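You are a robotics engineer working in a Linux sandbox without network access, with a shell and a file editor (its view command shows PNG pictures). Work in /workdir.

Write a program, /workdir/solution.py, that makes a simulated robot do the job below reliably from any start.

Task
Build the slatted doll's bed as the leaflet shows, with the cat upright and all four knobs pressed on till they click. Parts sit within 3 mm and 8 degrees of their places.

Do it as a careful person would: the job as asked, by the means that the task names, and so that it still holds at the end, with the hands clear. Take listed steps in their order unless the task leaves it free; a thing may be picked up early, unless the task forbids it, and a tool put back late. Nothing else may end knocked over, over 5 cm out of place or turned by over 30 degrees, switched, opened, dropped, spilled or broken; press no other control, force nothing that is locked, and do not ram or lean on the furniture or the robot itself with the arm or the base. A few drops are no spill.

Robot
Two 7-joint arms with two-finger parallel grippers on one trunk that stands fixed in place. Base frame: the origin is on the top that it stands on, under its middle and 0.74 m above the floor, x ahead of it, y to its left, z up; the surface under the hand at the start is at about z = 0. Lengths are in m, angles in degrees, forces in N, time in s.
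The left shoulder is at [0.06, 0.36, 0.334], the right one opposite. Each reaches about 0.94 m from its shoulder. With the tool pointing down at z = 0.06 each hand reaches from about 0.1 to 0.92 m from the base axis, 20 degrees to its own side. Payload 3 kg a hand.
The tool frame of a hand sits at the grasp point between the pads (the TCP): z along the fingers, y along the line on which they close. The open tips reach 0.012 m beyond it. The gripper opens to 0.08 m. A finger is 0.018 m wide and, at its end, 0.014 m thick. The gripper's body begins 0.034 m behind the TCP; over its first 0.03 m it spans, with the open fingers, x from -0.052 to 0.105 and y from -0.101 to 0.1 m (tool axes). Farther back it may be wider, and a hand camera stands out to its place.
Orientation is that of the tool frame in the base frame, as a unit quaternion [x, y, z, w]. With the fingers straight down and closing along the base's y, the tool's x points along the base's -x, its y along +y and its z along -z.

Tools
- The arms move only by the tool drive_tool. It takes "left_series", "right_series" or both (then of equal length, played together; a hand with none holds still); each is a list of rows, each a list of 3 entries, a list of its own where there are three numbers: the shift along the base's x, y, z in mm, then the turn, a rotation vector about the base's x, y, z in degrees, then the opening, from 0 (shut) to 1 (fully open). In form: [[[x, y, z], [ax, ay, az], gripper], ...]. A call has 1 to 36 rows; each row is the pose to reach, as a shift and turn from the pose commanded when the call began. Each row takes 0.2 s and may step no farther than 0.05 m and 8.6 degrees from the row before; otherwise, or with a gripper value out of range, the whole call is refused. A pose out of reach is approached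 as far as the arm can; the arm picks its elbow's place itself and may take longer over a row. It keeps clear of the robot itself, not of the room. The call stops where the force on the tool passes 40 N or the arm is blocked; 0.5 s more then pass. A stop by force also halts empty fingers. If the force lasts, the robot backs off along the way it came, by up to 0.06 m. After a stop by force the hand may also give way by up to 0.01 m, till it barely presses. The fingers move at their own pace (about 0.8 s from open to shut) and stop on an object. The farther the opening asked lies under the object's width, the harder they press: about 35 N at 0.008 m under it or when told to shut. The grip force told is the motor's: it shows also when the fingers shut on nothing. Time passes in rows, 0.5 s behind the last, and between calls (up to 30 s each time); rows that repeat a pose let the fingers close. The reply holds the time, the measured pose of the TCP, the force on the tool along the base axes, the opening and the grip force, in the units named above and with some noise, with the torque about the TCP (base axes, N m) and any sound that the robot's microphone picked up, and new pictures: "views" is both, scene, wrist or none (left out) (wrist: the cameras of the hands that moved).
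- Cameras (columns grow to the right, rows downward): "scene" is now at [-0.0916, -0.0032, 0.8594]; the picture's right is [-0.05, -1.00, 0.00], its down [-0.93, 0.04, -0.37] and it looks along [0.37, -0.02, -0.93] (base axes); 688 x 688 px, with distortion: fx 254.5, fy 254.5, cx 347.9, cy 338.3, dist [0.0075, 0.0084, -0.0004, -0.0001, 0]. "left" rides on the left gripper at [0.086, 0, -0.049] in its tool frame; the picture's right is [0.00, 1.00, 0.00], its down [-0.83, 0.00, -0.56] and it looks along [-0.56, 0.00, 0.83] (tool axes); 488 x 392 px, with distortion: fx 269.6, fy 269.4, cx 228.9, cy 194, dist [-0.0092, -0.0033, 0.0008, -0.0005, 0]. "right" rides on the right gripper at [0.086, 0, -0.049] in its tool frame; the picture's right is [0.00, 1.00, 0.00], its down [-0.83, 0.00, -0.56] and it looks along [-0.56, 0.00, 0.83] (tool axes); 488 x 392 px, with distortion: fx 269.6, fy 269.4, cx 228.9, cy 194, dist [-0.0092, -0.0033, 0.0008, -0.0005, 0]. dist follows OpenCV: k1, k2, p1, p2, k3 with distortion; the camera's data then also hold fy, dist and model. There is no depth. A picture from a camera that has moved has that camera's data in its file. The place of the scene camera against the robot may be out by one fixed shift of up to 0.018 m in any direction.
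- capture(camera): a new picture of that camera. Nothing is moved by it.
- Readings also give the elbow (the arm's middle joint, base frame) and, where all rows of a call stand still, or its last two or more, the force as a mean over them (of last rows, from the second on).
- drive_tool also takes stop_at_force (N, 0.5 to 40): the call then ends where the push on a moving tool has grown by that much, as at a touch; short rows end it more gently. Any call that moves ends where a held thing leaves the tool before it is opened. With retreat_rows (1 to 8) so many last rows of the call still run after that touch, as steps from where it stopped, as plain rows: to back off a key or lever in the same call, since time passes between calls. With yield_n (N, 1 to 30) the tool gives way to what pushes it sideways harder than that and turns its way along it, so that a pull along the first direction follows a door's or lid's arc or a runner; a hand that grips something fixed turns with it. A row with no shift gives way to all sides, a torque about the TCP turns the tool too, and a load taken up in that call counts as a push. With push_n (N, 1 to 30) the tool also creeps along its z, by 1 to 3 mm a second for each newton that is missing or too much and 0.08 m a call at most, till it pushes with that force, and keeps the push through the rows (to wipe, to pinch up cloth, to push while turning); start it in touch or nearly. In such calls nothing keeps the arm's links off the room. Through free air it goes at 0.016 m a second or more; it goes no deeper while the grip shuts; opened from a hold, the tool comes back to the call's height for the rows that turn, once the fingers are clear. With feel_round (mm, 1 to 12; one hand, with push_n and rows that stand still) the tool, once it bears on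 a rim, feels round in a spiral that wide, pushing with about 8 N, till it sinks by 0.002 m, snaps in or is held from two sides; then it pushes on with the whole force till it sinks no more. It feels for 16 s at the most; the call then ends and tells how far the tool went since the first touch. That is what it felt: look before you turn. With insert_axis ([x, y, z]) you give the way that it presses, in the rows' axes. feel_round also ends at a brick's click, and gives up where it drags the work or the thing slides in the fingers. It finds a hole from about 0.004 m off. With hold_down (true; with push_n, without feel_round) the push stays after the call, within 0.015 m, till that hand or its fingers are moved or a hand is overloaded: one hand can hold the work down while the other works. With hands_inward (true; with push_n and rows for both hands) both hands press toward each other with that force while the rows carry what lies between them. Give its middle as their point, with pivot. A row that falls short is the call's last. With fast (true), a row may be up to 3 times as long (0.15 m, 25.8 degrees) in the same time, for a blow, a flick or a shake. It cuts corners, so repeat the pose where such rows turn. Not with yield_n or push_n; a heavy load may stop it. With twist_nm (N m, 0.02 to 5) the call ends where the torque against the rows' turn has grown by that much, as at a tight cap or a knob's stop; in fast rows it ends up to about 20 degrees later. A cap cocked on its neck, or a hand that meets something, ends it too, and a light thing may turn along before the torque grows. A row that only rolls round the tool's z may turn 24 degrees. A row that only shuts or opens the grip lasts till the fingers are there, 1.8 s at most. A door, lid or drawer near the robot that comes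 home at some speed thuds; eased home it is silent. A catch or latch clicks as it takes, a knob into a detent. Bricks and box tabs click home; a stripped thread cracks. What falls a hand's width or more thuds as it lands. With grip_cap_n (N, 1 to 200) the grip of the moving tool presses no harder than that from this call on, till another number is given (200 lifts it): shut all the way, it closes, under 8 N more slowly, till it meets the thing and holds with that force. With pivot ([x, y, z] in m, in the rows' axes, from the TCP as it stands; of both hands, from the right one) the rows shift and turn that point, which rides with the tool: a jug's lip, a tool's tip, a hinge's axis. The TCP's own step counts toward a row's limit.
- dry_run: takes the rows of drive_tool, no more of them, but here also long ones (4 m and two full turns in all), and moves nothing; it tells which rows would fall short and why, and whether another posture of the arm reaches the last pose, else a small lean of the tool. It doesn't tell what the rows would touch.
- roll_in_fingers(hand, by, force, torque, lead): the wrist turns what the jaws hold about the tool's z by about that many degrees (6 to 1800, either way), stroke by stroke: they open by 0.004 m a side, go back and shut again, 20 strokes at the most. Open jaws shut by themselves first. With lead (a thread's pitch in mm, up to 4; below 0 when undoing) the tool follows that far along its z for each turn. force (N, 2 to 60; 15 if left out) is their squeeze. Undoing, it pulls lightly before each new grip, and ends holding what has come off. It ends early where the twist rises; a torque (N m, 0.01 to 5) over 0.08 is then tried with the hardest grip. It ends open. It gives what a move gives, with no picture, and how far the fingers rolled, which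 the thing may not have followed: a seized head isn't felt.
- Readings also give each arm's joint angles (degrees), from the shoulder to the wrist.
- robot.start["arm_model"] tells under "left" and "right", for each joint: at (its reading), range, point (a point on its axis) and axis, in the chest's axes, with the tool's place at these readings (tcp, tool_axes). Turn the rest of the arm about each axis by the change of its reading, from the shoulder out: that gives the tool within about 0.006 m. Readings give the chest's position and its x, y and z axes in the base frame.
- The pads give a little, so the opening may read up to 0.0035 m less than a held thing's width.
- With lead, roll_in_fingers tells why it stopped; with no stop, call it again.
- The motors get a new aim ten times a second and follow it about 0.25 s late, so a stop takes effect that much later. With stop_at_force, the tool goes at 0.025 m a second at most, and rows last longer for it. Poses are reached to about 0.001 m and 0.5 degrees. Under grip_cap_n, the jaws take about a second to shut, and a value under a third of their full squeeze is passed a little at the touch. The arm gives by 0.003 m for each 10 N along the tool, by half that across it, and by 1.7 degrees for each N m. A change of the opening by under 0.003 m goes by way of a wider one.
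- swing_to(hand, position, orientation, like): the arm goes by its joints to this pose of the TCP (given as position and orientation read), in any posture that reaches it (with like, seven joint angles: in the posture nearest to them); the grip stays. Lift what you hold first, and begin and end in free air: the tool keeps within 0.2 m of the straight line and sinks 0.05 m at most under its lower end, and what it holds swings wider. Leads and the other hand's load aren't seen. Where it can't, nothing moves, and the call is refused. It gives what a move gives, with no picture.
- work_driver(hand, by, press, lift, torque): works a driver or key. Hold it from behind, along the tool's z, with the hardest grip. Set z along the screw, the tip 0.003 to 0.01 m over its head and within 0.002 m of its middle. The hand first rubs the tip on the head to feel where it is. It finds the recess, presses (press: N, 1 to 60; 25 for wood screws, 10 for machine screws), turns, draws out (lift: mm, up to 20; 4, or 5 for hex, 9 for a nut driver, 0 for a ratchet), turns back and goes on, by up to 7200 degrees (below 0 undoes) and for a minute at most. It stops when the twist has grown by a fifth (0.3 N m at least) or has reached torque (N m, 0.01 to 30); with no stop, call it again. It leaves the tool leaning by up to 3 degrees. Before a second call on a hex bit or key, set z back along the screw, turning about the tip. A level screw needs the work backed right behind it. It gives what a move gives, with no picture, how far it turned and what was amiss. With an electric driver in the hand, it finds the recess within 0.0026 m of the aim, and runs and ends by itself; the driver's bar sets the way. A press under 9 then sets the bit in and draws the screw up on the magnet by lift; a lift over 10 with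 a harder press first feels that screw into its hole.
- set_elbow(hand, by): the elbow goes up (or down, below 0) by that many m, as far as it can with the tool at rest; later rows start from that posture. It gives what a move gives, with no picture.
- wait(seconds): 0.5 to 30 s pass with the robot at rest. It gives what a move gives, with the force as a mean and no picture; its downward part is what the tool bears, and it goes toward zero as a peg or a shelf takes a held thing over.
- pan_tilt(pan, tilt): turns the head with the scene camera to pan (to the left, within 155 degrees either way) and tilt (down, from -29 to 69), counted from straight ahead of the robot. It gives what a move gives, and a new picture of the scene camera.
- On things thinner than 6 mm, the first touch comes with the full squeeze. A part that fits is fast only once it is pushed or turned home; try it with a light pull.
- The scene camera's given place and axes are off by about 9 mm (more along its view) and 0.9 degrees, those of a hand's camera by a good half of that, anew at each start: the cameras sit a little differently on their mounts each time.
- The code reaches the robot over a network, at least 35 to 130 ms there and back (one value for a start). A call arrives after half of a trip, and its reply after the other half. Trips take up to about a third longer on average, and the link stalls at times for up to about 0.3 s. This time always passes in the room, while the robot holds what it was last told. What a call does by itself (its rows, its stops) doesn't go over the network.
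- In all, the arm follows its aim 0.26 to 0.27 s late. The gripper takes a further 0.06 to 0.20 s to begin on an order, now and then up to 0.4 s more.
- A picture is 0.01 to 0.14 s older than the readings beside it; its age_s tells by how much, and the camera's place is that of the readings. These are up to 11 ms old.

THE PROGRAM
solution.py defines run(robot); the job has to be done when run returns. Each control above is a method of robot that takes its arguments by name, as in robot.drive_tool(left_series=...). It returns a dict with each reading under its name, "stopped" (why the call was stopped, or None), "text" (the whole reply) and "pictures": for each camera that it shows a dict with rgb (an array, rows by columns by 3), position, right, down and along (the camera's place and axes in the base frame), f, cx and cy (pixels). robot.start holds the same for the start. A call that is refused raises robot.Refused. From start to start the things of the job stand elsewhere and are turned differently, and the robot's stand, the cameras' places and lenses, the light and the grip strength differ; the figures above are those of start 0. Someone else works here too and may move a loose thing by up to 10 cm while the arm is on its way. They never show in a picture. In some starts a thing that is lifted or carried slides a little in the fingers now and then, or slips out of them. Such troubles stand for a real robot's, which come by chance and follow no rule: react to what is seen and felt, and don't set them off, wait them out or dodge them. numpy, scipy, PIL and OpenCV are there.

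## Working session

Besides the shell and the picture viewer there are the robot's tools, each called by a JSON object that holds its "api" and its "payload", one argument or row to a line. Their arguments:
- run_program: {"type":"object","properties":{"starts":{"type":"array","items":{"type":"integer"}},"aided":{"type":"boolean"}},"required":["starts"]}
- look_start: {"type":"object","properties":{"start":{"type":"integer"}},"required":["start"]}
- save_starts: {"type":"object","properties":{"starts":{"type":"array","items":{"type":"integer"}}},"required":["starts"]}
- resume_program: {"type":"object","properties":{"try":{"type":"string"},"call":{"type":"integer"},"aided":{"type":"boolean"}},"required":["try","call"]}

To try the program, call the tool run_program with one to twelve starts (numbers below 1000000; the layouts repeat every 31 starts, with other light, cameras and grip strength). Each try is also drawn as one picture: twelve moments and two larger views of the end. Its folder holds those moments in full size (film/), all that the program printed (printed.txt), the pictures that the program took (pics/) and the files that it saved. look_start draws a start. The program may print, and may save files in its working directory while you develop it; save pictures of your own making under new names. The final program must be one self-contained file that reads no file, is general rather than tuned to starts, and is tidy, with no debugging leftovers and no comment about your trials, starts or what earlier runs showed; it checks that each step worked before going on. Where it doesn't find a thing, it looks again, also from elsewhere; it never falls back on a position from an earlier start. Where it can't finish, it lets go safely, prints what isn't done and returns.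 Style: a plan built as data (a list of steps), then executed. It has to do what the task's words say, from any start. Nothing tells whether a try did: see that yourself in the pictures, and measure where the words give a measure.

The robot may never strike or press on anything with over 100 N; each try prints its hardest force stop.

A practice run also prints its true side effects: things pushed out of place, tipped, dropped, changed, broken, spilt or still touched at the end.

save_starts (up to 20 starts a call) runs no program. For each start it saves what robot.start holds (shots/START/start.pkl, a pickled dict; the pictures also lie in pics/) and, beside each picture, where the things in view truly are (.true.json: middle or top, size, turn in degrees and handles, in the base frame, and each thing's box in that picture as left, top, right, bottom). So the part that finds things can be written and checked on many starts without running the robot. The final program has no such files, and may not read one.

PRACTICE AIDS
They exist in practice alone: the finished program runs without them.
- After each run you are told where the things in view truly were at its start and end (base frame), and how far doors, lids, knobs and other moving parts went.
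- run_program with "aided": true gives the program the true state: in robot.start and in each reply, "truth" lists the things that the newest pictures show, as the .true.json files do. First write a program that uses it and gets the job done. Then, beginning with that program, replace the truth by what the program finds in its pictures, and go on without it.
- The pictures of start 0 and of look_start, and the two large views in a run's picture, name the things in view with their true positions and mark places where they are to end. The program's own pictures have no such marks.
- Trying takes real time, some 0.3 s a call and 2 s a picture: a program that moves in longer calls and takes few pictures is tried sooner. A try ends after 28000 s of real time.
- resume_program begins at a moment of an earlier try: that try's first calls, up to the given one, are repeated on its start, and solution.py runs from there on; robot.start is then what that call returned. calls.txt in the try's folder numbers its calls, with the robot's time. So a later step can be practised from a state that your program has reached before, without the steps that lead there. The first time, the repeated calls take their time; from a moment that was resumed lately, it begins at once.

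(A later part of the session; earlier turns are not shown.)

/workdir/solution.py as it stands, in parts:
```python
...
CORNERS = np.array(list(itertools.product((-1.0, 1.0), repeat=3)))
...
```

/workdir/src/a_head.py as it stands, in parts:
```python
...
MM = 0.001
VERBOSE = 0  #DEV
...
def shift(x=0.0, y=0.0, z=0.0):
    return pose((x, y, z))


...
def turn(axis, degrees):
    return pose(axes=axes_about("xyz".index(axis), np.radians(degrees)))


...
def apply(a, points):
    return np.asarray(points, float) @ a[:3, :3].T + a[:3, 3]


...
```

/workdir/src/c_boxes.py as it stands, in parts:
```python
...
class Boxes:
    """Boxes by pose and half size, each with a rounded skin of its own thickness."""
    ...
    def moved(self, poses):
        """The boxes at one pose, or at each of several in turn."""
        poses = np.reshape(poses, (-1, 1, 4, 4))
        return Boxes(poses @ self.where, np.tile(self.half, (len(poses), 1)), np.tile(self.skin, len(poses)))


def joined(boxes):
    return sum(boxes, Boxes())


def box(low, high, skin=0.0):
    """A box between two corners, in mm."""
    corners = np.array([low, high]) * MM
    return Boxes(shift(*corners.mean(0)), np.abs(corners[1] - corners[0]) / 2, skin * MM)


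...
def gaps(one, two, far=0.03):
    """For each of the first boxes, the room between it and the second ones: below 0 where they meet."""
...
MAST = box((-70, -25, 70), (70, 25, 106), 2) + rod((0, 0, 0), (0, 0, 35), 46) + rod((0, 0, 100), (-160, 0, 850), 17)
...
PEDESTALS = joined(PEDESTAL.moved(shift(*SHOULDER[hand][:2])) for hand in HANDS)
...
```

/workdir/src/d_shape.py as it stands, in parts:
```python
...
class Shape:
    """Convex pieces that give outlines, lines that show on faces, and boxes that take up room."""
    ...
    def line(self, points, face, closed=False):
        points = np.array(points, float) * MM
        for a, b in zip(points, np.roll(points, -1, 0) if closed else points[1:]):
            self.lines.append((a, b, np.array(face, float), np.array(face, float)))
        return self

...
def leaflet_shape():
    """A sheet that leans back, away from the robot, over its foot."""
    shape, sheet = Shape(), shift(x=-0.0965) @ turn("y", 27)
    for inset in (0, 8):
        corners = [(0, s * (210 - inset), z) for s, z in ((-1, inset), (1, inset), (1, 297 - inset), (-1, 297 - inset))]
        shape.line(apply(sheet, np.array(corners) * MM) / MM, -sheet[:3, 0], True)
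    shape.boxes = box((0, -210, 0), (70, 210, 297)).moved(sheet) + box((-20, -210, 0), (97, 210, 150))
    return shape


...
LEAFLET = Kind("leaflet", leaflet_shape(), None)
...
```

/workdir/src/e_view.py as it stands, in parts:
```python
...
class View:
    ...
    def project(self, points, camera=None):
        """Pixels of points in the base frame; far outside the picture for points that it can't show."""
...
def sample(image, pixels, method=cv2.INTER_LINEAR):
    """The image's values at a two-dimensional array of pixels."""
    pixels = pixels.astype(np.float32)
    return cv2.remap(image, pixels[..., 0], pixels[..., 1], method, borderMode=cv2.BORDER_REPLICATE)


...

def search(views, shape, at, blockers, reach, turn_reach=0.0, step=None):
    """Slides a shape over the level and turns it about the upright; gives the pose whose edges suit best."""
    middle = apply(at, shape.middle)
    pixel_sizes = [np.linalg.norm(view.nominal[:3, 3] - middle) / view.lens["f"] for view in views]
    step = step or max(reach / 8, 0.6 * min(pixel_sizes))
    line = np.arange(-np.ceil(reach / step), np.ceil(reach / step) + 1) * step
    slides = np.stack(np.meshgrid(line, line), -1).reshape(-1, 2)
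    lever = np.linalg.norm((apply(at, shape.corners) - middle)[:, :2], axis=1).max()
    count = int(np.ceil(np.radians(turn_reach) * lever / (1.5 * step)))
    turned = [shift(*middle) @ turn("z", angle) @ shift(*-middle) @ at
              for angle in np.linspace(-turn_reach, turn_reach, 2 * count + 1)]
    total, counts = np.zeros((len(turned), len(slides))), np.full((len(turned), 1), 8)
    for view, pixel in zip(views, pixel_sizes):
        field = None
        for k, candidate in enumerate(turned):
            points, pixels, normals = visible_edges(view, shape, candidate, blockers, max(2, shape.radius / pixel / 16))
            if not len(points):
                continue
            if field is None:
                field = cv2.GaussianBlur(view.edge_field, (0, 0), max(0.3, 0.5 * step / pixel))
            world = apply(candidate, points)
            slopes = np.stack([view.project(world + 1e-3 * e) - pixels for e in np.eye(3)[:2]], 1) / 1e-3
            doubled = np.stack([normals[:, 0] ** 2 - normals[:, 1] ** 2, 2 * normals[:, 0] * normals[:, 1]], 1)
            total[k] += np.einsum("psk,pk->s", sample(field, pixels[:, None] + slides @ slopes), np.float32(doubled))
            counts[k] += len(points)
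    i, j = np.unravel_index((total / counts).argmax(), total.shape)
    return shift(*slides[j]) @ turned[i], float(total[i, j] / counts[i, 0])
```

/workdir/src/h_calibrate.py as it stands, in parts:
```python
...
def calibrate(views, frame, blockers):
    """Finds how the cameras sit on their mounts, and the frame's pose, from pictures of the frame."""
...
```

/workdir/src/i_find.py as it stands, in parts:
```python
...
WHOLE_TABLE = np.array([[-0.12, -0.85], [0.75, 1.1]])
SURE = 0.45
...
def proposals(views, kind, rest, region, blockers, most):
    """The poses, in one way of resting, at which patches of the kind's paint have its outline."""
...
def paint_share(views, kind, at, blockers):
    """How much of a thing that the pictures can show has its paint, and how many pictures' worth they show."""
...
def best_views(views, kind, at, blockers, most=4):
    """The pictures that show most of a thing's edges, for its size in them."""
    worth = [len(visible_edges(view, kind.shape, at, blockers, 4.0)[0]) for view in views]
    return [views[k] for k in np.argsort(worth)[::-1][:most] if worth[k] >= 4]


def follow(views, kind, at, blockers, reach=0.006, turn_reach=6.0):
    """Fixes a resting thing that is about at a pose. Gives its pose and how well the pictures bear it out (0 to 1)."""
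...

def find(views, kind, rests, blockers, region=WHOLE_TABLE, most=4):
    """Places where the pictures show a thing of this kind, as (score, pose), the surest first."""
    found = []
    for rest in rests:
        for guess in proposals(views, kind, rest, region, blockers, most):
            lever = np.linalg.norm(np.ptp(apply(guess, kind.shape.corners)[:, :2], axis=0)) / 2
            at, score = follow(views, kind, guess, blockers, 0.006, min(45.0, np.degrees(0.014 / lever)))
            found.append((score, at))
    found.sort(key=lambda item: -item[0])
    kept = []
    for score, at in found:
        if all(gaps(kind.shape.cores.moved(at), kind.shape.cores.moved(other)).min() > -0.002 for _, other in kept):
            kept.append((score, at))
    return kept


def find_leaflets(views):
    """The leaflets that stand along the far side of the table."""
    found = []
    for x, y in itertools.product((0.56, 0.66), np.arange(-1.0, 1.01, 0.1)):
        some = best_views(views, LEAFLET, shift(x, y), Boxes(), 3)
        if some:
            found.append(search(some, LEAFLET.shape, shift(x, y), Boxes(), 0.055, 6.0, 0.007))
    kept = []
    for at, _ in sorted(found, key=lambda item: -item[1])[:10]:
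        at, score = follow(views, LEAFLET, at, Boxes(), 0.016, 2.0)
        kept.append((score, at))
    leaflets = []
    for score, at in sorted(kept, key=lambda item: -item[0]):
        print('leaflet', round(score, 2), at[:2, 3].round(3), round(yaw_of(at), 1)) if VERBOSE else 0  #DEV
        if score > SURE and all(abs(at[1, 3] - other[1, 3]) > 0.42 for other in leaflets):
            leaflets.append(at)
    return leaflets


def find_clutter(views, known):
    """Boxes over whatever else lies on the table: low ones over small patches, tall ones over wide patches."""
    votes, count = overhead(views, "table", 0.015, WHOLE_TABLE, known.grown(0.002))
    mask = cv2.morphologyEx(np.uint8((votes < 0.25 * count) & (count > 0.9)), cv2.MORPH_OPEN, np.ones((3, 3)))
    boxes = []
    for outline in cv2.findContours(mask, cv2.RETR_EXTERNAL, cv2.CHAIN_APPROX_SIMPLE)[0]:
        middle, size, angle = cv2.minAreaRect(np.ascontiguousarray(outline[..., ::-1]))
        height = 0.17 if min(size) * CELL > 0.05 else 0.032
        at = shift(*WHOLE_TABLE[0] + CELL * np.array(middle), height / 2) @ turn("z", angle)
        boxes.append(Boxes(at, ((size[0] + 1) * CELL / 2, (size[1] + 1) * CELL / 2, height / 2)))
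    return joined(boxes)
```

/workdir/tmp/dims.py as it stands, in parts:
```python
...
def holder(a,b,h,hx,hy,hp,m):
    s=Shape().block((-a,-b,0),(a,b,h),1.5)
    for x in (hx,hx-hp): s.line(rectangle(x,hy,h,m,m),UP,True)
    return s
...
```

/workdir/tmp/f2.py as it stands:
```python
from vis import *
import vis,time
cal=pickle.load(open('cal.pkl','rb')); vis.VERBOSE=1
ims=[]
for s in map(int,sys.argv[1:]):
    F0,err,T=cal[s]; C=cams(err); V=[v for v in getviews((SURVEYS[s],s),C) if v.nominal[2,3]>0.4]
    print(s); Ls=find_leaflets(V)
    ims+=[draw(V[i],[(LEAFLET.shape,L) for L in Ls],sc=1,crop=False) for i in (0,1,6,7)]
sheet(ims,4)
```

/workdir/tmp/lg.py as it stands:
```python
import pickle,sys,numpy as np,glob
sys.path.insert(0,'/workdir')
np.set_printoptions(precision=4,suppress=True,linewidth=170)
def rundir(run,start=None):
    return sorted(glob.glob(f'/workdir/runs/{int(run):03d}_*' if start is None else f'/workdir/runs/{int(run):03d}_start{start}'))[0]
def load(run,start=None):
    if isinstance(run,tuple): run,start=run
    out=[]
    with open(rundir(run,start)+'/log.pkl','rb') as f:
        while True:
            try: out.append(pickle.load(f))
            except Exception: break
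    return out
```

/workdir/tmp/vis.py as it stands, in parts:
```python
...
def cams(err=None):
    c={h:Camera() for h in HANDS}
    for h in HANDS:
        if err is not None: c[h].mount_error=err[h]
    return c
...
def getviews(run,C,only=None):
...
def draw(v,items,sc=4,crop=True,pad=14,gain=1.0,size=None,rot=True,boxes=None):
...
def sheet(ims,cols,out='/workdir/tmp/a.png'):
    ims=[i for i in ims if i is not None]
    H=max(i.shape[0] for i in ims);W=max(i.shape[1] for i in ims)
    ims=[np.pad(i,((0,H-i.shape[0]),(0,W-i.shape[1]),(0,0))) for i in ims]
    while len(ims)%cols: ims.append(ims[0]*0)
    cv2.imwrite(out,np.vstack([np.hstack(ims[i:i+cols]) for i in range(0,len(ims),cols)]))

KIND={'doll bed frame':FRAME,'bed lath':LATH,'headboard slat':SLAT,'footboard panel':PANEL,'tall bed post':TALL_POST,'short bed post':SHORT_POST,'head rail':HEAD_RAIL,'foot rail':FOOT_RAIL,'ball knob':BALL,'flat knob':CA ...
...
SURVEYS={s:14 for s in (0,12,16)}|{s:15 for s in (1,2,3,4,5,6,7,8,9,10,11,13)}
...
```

View /workdir/tmp/a.png

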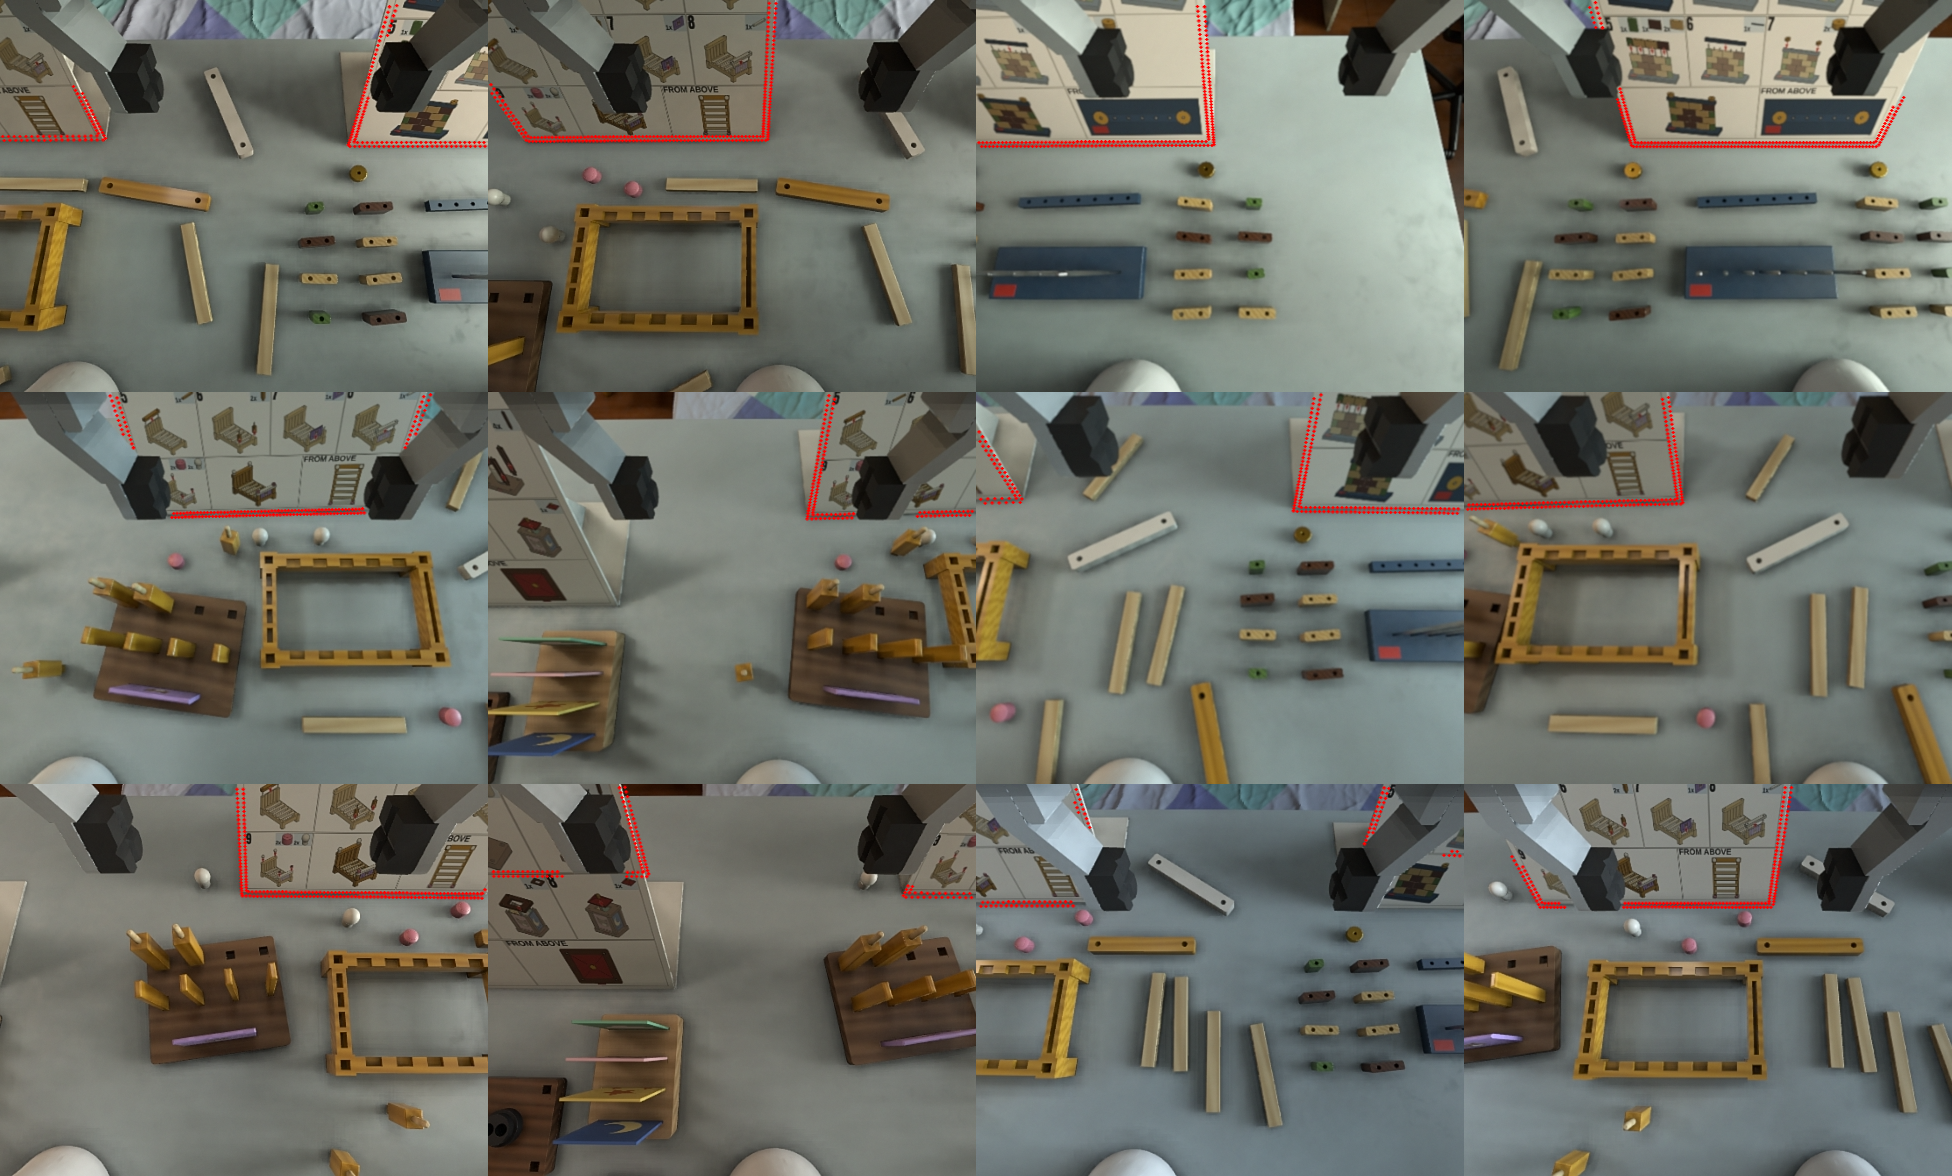

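```bash
cd /workdir/tmp && cat > f3.py <<'EOF'
from vis import *
cal=pickle.load(open('cal.pkl','rb'))
ims=[]
for s,L,idx in ((12,shift(.571,.581),(1,2,4)),(6,shift(.615,-.081),(0,7)),(12,shift(.56,-.256),(7,8))):
    F0,err,T=cal[s]; C=cams(err); V=[v for v in getviews((SURVEYS[s],s),C) if v.nominal[2,3]>0.4]
    for i in idx:
        v=V[i]; sheetp=L@shift(x=-0.0965)@turn('y',27)
        Y,Z=np.meshgrid(np.arange(230,-230,-.5),np.arange(200,-20,-.5)); P=apply(sheetp,np.stack([0*Y,Y,Z],-1)*MM)
        im=sample(np.ascontiguousarray(v.rgb[...,::-1]),v.project(P),cv2.INTER_CUBIC)
        for y in (210,-210): cv2.line(im,(int((230-y)*2),0),(int((230-y)*2),30),(0,0,255)); cv2.line(im,(int((230-y)*2),370),(int((230-y)*2),440),(0,0,255))
        for z in range(0,200,10): cv2.line(im,(440,int((200-z)*2)),(450+10*(z%50==0),int((200-z)*2)),(0,0,255))
        ims.append(im)
sheet(ims[:6],2)
EOF
python f3.py
```

```text
(no output)
```

View /workdir/tmp/a.png

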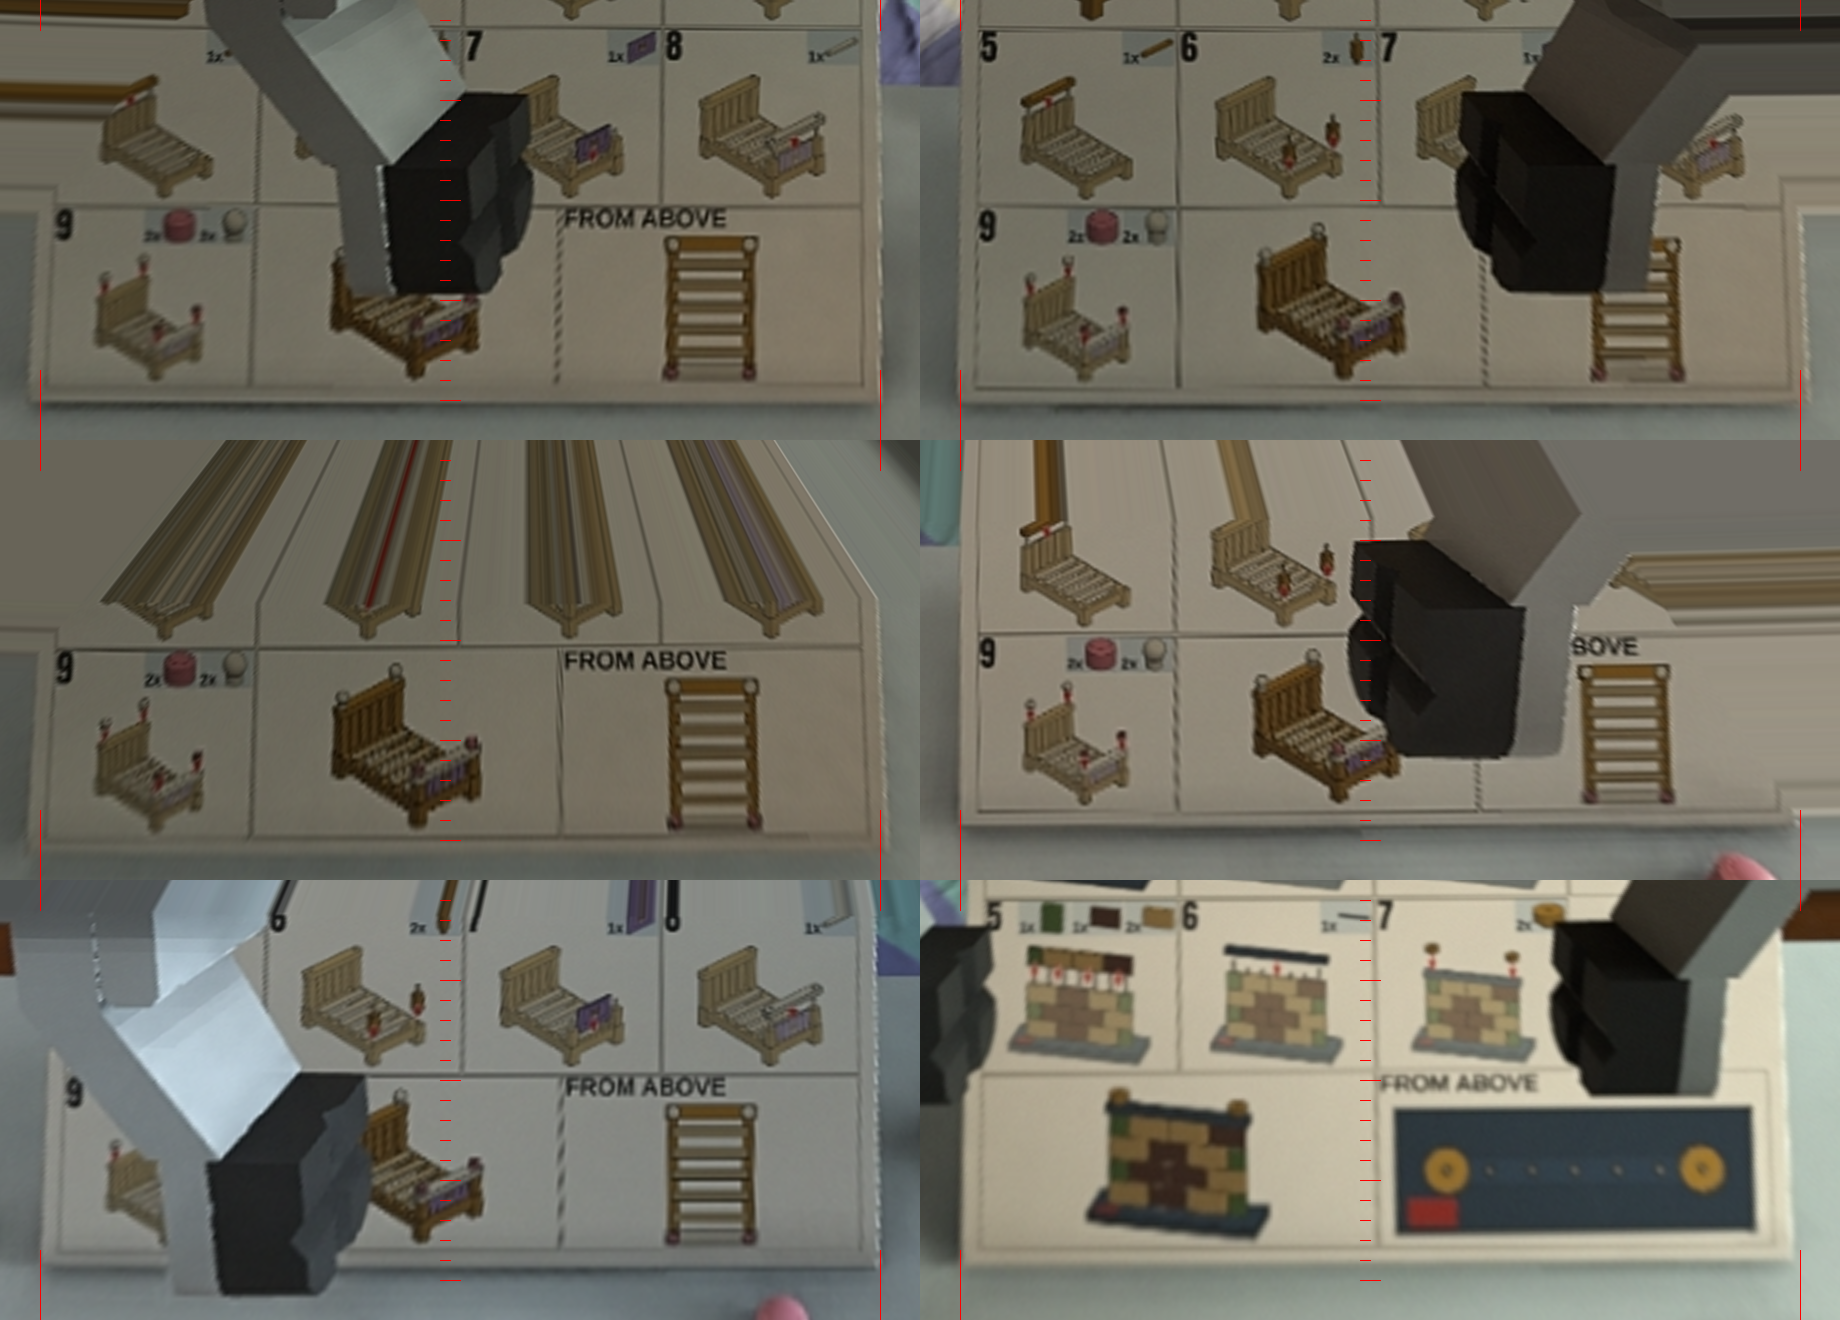

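```bash
cd /workdir && python - <<'EOF'
s=open('src/d_shape.py').read()
i=s.index('    shape, sheet = Shape()'); j=s.index('    shape.boxes = box((0, -210')
s=s[:i]+'''    shape, sheet = Shape(), shift(x=-0.0965) @ turn("y", 27)
    lines = [[(0, -210, 301), (0, -210, 4), (0, 210, 4), (0, 210, 301)]]
    for points in lines + [[(0, -202, z), (0, 202, z)] for z in (101, 189)]:
        shape.line(apply(sheet, np.array(points) * MM) / MM, -sheet[:3, 0])
'''+s[j:]
s=s.replace("box((0, -210, 0), (70, 210, 297))","box((0, -210, 0), (60, 210, 301))")
open('src/d_shape.py','w').write(s)
s=open('src/e_view.py').read()
s=s.replace("turn_reach=0.0, step=None):","turn_reach=0.0, step=None, doubt=8):").replace("np.full((len(turned), 1), 8)","np.full((len(turned), 1), doubt)")
s=s.replace('''gives the pose whose edges suit best."""''','''gives the pose whose edges suit best.

    The score is a mean over the edge points in view and so many more (doubt) that count for nothing.
    """''')
open('src/e_view.py','w').write(s)
s=open('src/i_find.py').read()
i=s.index('def find_leaflets'); j=s.index('def find_clutter')
s=s[:i]+'''def find_leaflets(views):
    """The leaflets that stand along the far side of the table."""
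    def best(at, *reaches):
        some = best_views(views, LEAFLET, at, Boxes(), 4)
        return search(some, LEAFLET.shape, at, Boxes(), *reaches, doubt=100) if some else (at, 0.0)

    def apart_from(found, distance):
        kept = []
        for at, score in sorted(found, key=lambda item: -item[1]):
            if all(np.abs(at[:2, 3] - other[:2, 3]).max() > distance for other, _ in kept):
                kept.append((at, score))
        return kept

    rough = [best(shift(x, y), 0.055, 5.0, 0.007) for x in (0.47, 0.56, 0.65) for y in np.arange(-0.9, 1.0, 0.1)]
    exact = [best(at, 0.014, 2.0, 0.002) for at, _ in apart_from(rough, 0.015)[:12]]
    print('leaflets', [(at[:2, 3].round(3).tolist(), round(score, 2)) for at, score in apart_from(exact, 0.015)[:6]]) if VERBOSE else 0  #DEV
    return [at for at, score in apart_from(exact, 0.4) if score > 0.25]


'''+s[j:]
open('src/i_find.py','w').write(s)
EOF
cd tmp && sed -i 's/print(s); Ls=find_leaflets(V)/t=time.time(); Ls=find_leaflets(V); print(s,len(Ls),round(time.time()-t,1))/; s/for i in (0,1,6,7)/for i in (0,1,7)/; s/sheet(ims,4)/sheet([cv2.resize(i,None,fx=.65,fy=.65) for i in ims],6)/' f2.py && python f2.py 12 1 6 0 16 2 3 4 13 8
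```

```text
leaflets [([0.567, 0.581], 0.46), ([0.567, 0.688], 0.35), ([0.567, 0.549], 0.34), ([0.564, -0.254], 0.28), ([0.567, 0.74], 0.27), ([0.567, 0.47], 0.27)]
12 2 2.5
leaflets [([0.617, 0.086], 0.35), ([0.617, 0.068], 0.3), ([0.609, -0.805], 0.28), ([0.449, 0.821], 0.28), ([0.613, 0.195], 0.24), ([0.621, -0.061], 0.22)]
1 3 2.2
leaflets [([0.619, -0.081], 0.46), ([0.619, -0.188], 0.32), ([0.619, -0.019], 0.32), ([0.451, 0.719], 0.27), ([0.619, 0.077], 0.27), ([0.447, 0.797], 0.22)]
6 2 2.2
leaflets [([0.619, 0.121], 0.43), ([0.618, 0.183], 0.31), ([0.608, -0.705], 0.31), ([0.449, 0.921], 0.29), ([0.619, 0.012], 0.26), ([0.608, -0.539], 0.22)]
0 3 2.4
leaflets [([0.56, -0.005], 0.37), ([0.558, -0.805], 0.29), ([0.558, 0.1], 0.27), ([0.562, -0.116], 0.24), ([0.648, -0.416], 0.22), ([0.559, 0.152], 0.21)]
16 2 2.1
leaflets [([0.622, -0.014], 0.38), ([0.621, -0.044], 0.28), ([0.624, 0.048], 0.28), ([0.453, 0.823], 0.27), ([0.606, -0.805], 0.26), ([0.626, 0.15], 0.23)]
2 3 2.0
leaflets [([0.619, 0.244], 0.42), ([0.622, 0.353], 0.33), ([0.609, -0.605], 0.33), ([0.617, 0.139], 0.31), ([0.624, 0.434], 0.25), ([0.616, 0.064], 0.23)]
3 2 2.2
leaflets [([0.619, 0.051], 0.4), ([0.615, 0.158], 0.3), ([0.622, -0.06], 0.3), ([0.609, -0.805], 0.28), ([0.453, 0.823], 0.26), ([0.453, 0.898], 0.22)]
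4 3 2.0
leaflets [([0.619, -0.031], 0.4), ([0.453, 0.77], 0.29), ([0.619, 0.076], 0.29), ([0.609, -0.854], 0.25), ([0.619, -0.138], 0.24), ([0.619, 0.132], 0.22)]
13 3 2.2
leaflets [([0.619, 0.216], 0.39), ([0.609, -0.605], 0.34), ([0.608, -0.549], 0.25), ([0.617, 0.166], 0.24), ([0.622, 0.372], 0.23), ([0.609, -0.679], 0.23)]
8 2 2.2
```

View /workdir/tmp/a.png

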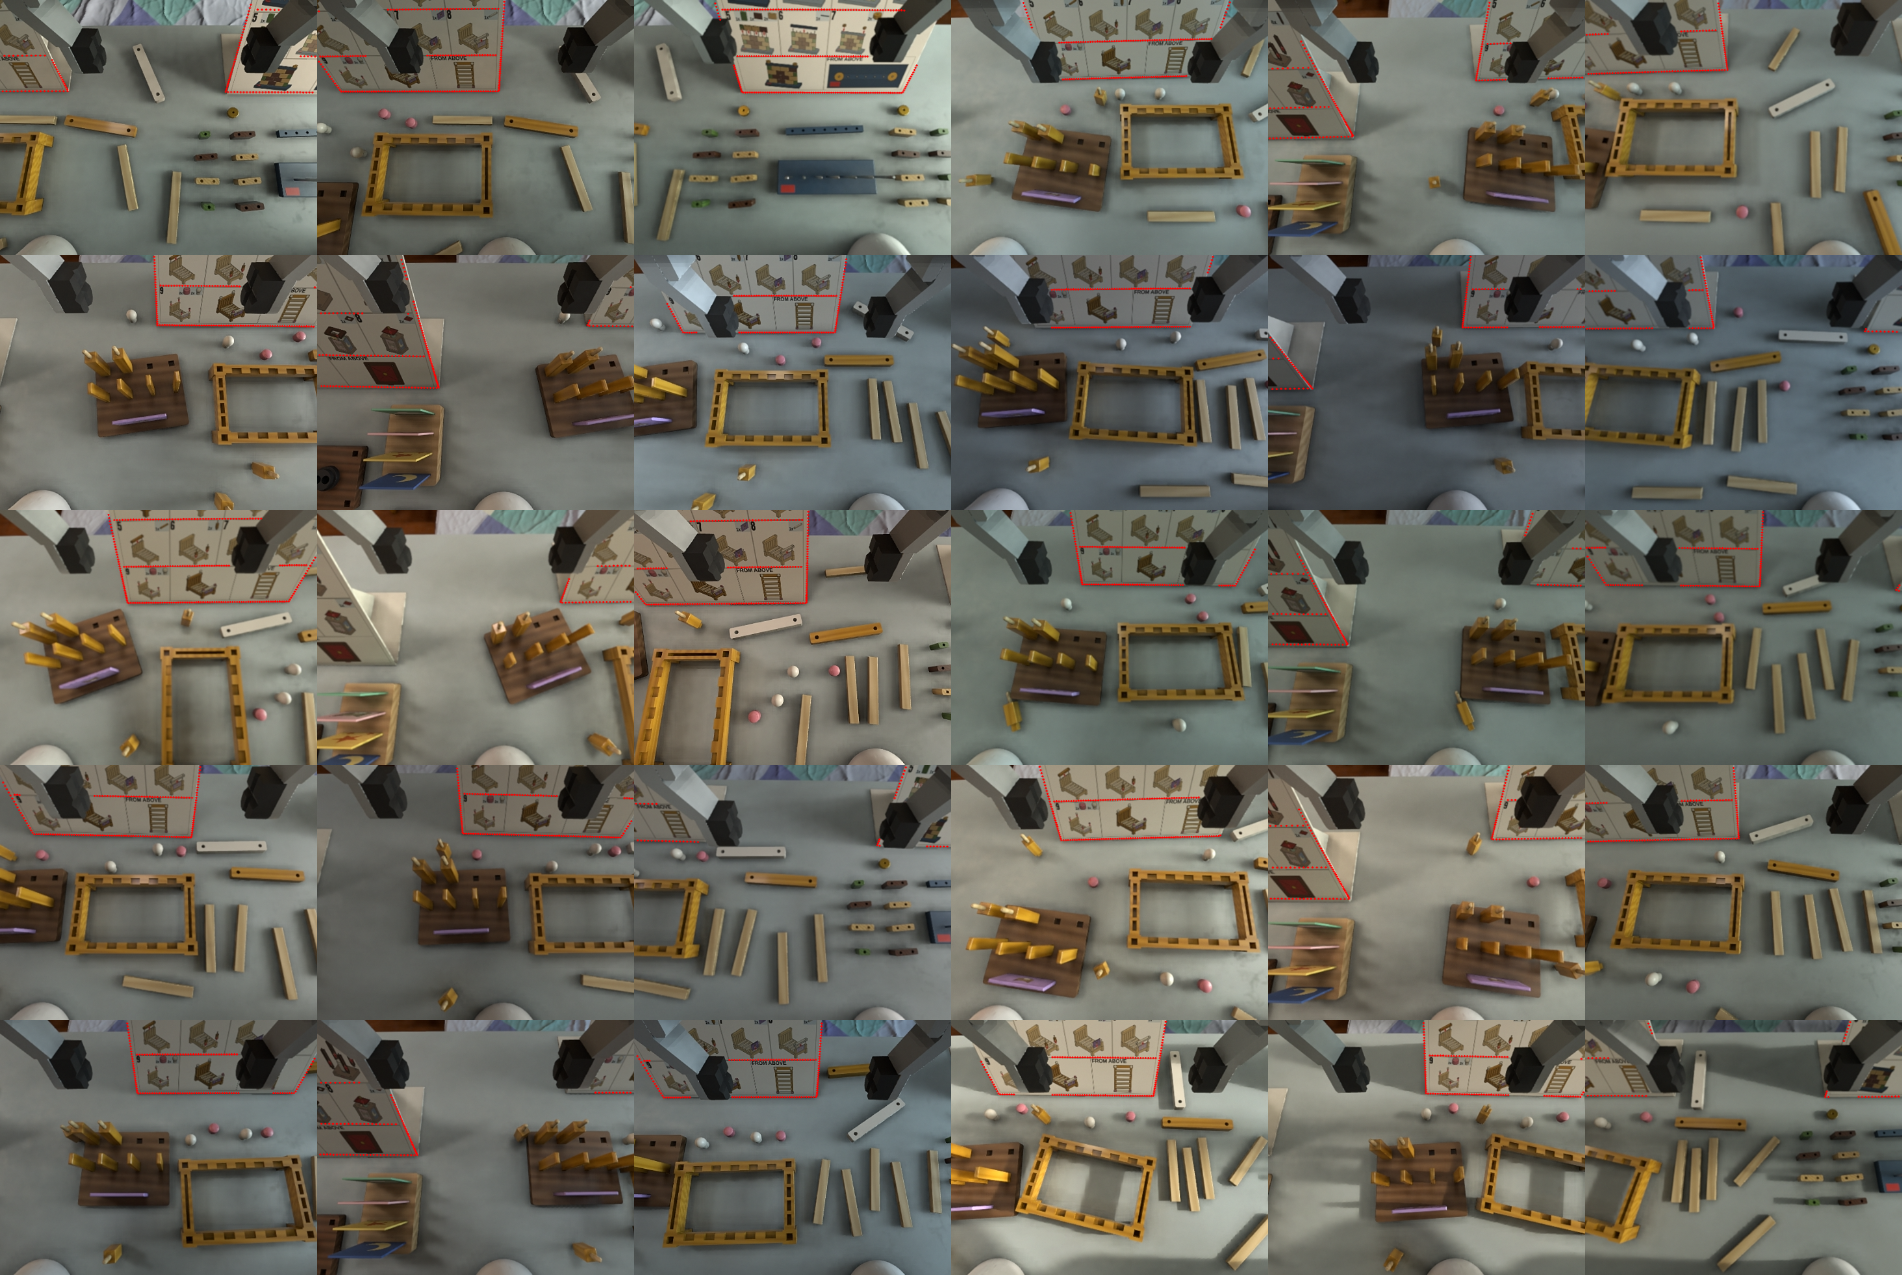

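```bash
cd /workdir && cat > src/j_bench.py <<'EOF'


# ---------------------------------------------------------------- what is known of the work top

KIT = {PANEL: 1, TALL_POST: 2, SLAT: 4, HEAD_RAIL: 1, LATH: 5, FOOT_RAIL: 1, SHORT_POST: 2, CAP: 2, BALL: 2}


class Thing:
    def __init__(self, kind, at):
        self.kind, self.at = kind, at

    @property
    def boxes(self):
        return self.kind.shape.boxes.moved(self.at)

    @property
    def middle(self):
        return apply(self.at, self.kind.shape.middle)


class Bench:
    """The frame with the parts built into it (posed in its axes), the loose parts, and all else on the table."""

    def __init__(self):
        self.frame, self.holder, self.leaflets = None, None, []
        self.built, self.loose, self.clutter, self.bounds = [], [], Boxes(), Boxes()

    def built_boxes(self):
        return joined(part.boxes for part in self.built).moved(self.frame.at) if self.frame else Boxes()

    def known(self, *left_out):
        things = [self.frame, self.holder] + self.leaflets + self.loose
        return joined(thing.boxes for thing in things if thing and thing not in left_out) + self.built_boxes()

    def obstacles(self, *left_out):
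        return self.known(*left_out) + self.clutter + self.bounds

    def lacking(self, kind):
        return KIT[kind] - sum(part.kind is kind for part in self.built + self.loose)

    def find_holder(self, views):
        """The holder is taken the way round in which its sockets hold the most."""
        def filled(at):
            return sum(paint_share(views, kind, at @ socket, Boxes())[0] for kind in SOCKETS for socket in SOCKETS[kind])

        guesses = proposals(views, HOLDER, HOLDER.rests[0], WHOLE_TABLE, self.known(), 3)
        if guesses:
            at = max(guesses, key=filled)
            content = joined(kind.shape.boxes.moved(at @ socket) for kind in SOCKETS for socket in SOCKETS[kind])
            at, score = follow(views, HOLDER, at, self.known() + content, 0.012, 5.0)
            print('holder', round(score, 2), round(filled(at), 1)) if VERBOSE else 0  #DEV
            self.holder = Thing(HOLDER, at) if score > 0.3 else None

    def find_in_holder(self, views):
        expected = [Thing(kind, self.holder.at @ socket) for kind in SOCKETS for socket in SOCKETS[kind]]
        for part in expected:
            others = self.known() + joined(other.boxes for other in expected if other is not part)
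            if self.lacking(part.kind) and all(np.linalg.norm(part.middle - o.middle) > 0.02 for o in self.loose):
                at, score = follow(views, part.kind, part.at, others, 0.003, 5.0)
                print(part.kind.name, round(score, 2), (at - part.at)[:2, 3] * 1e3) if VERBOSE else 0  #DEV
                if score > SURE:
                    self.loose.append(Thing(part.kind, at))

    def find_loose(self, views, kind, region=WHOLE_TABLE):
        """Adds the parts of a kind that are lacking, as far as the pictures show them."""
        wanted, found = self.lacking(kind), []
        for rest in kind.rests if wanted else ():
            found = distinct(kind, found + find(views, kind, rest, self.known(), region, wanted + 2))
            if sum(score > 0.8 for score, _ in found) >= wanted and kind.alike != ROUND:
                break
        print(kind.name, [(round(s, 2), round(a[2, 2], 1)) for s, a in found[:wanted + 2]]) if VERBOSE and wanted else 0  #DEV
        self.loose += [Thing(kind, at) for score, at in found[:wanted] if score > SURE]

    def take_stock(self, views):
        self.leaflets = [Thing(LEAFLET, at) for at in find_leaflets(views)]
        self.find_holder(views)
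        if self.holder:
            self.find_in_holder(views)
        for kind in KIT:
            self.find_loose(views, kind)
        self.clutter = find_clutter(views, self.known())
EOF
python - <<'EOF'
s=open('/workdir/src/i_find.py').read()
i=s.index('def find(views'); j=s.index('def find_leaflets')
s=s[:i]+'''def find(views, kind, rest, blockers, region=WHOLE_TABLE, most=4):
    """Places where the pictures show a thing of this kind in one way of resting, as (score, pose)."""
    found = []
    for guess in proposals(views, kind, rest, region, blockers, most):
        lever = np.linalg.norm(np.ptp(apply(guess, kind.shape.corners)[:, :2], axis=0)) / 2
        at, score = follow(views, kind, guess, blockers, 0.006, min(45.0, np.degrees(0.014 / lever)))
        found.append((score, at))
    return distinct(kind, found)


def distinct(kind, found):
    """The surest first, and none that takes the room of a surer one."""
    kept, cores = [], kind.shape.cores
    for score, at in sorted(found, key=lambda item: -item[0]):
        if all(gaps(cores.moved(at), cores.moved(other)).min() > -0.002 for _, other in kept):
            kept.append((score, at))
    return kept


'''+s[j:]
open('/workdir/src/i_find.py','w').write(s)
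EOF
cd tmp && cat > f4.py <<'EOF'
from vis import *
import vis,time
np.set_printoptions(precision=1)
cal=pickle.load(open('cal.pkl','rb')); vis.VERBOSE=int(sys.argv[1])
def plan_view(B,extra=Boxes(),sc=700):
    im=np.full((int(.9*sc),int(1.9*sc),3),255,'u1')
    def poly(bx,c):
        for w,h in zip(bx.where,bx.half+bx.skin[:,None]):
            p=apply(w,CORNERS*h); cv2.polylines(im,[cv2.convexHull(np.int32(np.c_[1.1-p[:,1],.75-p[:,0]]*sc))],True,c,1)
    poly(B.known(),(0,0,0)); poly(B.clutter,(0,0,255)); poly(MAST+PEDESTALS,(180,180,180)); poly(extra,(255,0,0))
    return im
ims=[]
for s in map(int,sys.argv[2:]):
    F0,err,T=cal[s]; C=cams(); V=[v for v in getviews((SURVEYS[s],s),C) if v.nominal[2,3]>0.4]
    t=time.time(); F,a=calibrate(V,find(V,FRAME,FRAME.rests[0],Boxes(),most=1)[0][1],Boxes())
    B=Bench(); B.frame=Thing(FRAME,F); B.take_stock(V)
    e=[min([np.linalg.norm(p.middle-t['centre'])*1e3 for p in B.loose+[B.frame] if p.kind is KIND[t['name']]]+[999]) for t in T if t['name'] in KIND and KIND[t['name']] is not HOLDER]
    print(s,'cal',round(a,2),'lack',{k.name:B.lacking(k) for k in KIT if B.lacking(k)},'maxerr',np.sort(e)[-3:],'t',round(time.time()-t,1))
    ims.append(plan_view(B,sc=480)); cv2.putText(ims[-1],str(s),(5,25),0,.8,(0,0,255),2)
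sheet(ims,2)
EOF
python f4.py 1 12 2
```

```text
leaflets [([0.567, 0.581], 0.46), ([0.567, 0.688], 0.35), ([0.567, 0.549], 0.33), ([0.567, 0.738], 0.28), ([0.564, -0.254], 0.28), ([0.567, 0.47], 0.27)]
holder 0.95 6.0
tall post 0.88 [-0.5  0.4]
tall post 0.87 [0.5 0.3]
slat 0.87 [0.1 0. ]
slat 0.82 [ 0.8 -0.4]
slat 0.89 [0.7 0.2]
slat 0.73 [0.1 0.5]
panel 0.79 [4.4 1.3]
head rail [(0.97, np.float64(1.0))]
lath [(0.94, np.float64(1.0)), (0.92, np.float64(1.0)), (0.81, np.float64(1.0)), (0.7, np.float64(1.0)), (0.64, np.float64(1.0))]
foot rail [(0.62, np.float64(1.0)), (0.36, np.float64(0.0))]
short post [(0.93, np.float64(1.0)), (0.83, np.float64(1.0)), (0.28, np.float64(1.0)), (0.0, np.float64(1.0))]
flat knob [(0.94, np.float64(1.0)), (0.88, np.float64(1.0)), (0.0, np.float64(1.0))]
ball knob [(0.78, np.float64(1.0)), (0.63, np.float64(1.0)), (0.43, np.float64(1.0)), (0.35, np.float64(0.2))]
12 cal 0.99 lack {} maxerr [1.2 2.9 4.3] t 16.8
leaflets [([0.622, -0.014], 0.38), ([0.621, -0.044], 0.29), ([0.624, 0.049], 0.28), ([0.453, 0.823], 0.27), ([0.606, -0.805], 0.27), ([0.624, 0.15], 0.24)]
holder 0.92 5.7
tall post 0.8 [-0.1  0.4]
tall post 0.79 [0.1 0.3]
slat 0.74 [0.2 0.4]
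slat 0.72 [0.7 1.1]
slat 0.68 [0.7 0.1]
slat 0.75 [ 0.6 -0.4]
panel 0.69 [2.6 0.5]
head rail [(0.96, np.float64(1.0)), (0.24, np.float64(1.0))]
lath [(0.78, np.float64(1.0)), (0.75, np.float64(1.0)), (0.74, np.float64(1.0)), (0.72, np.float64(1.0)), (0.71, np.float64(1.0)), (0.46, np.float64(1.0)), (0.24, np.float64(1.0))]
foot rail [(0.77, np.float64(1.0)), (0.26, np.float64(0.0))]
short post [(0.83, np.float64(1.0)), (0.81, np.float64(0.0)), (0.44, np.float64(1.0)), (0.3, np.float64(1.0))]
flat knob [(0.84, np.float64(1.0)), (0.79, np.float64(1.0)), (0.14, np.float64(0.0))]
ball knob [(0.67, np.float64(0.2)), (0.55, np.float64(0.2)), (0.52, np.float64(1.0)), (0.46, np.float64(1.0))]
2 cal 0.97 lack {} maxerr [1.3 1.3 1.4] t 15.2
```

```bash
cd /workdir/tmp && cat > f5.py <<'EOF'
from vis import *
import vis,time
cal=pickle.load(open('cal.pkl','rb')); s=int(sys.argv[1]); kind=eval(sys.argv[2])
F0,err,T=cal[s]; C=cams(err); V=[v for v in getviews((SURVEYS[s],s),C) if v.nominal[2,3]>0.4]
B=Bench(); B.frame=Thing(FRAME,F0); B.take_stock(V); B.loose=[p for p in B.loose if p.kind is not kind]; K=B.known()
ims=[]
for rest in kind.rests[:2]:
    for sc,at in find(V,kind,rest,K,most=4)[:3]:
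        vs=best_views(V,kind,at,K); print(round(sc,2),at[:3,3].round(3),paint_share(vs,kind,at,K))
        row=[draw(v,[(kind.shape,at,K)],sc=6,size=230,gain=1.3) for v in vs]; ims+=row+[row[0]*0]*(4-len(row))
sheet(ims,8)
EOF
python f5.py 2 BALL
```

```text
0.53 [0.024 0.808 0.   ] (0.7833338384590451, 1.0)
0.51 [ 0.18  -0.029  0.   ] (0.3897878265845754, 4.0)
0.49 [0.463 0.231 0.   ] (0.40667540080358616, 4.0)
0.59 [0.031 0.807 0.009] (0.8170769517383878, 1.0)
0.59 [-0.042  0.805  0.009] (0.8728833879743304, 1.0)
0.28 [0.455 0.248 0.009] (0.21203157109033063, 4.0)
```

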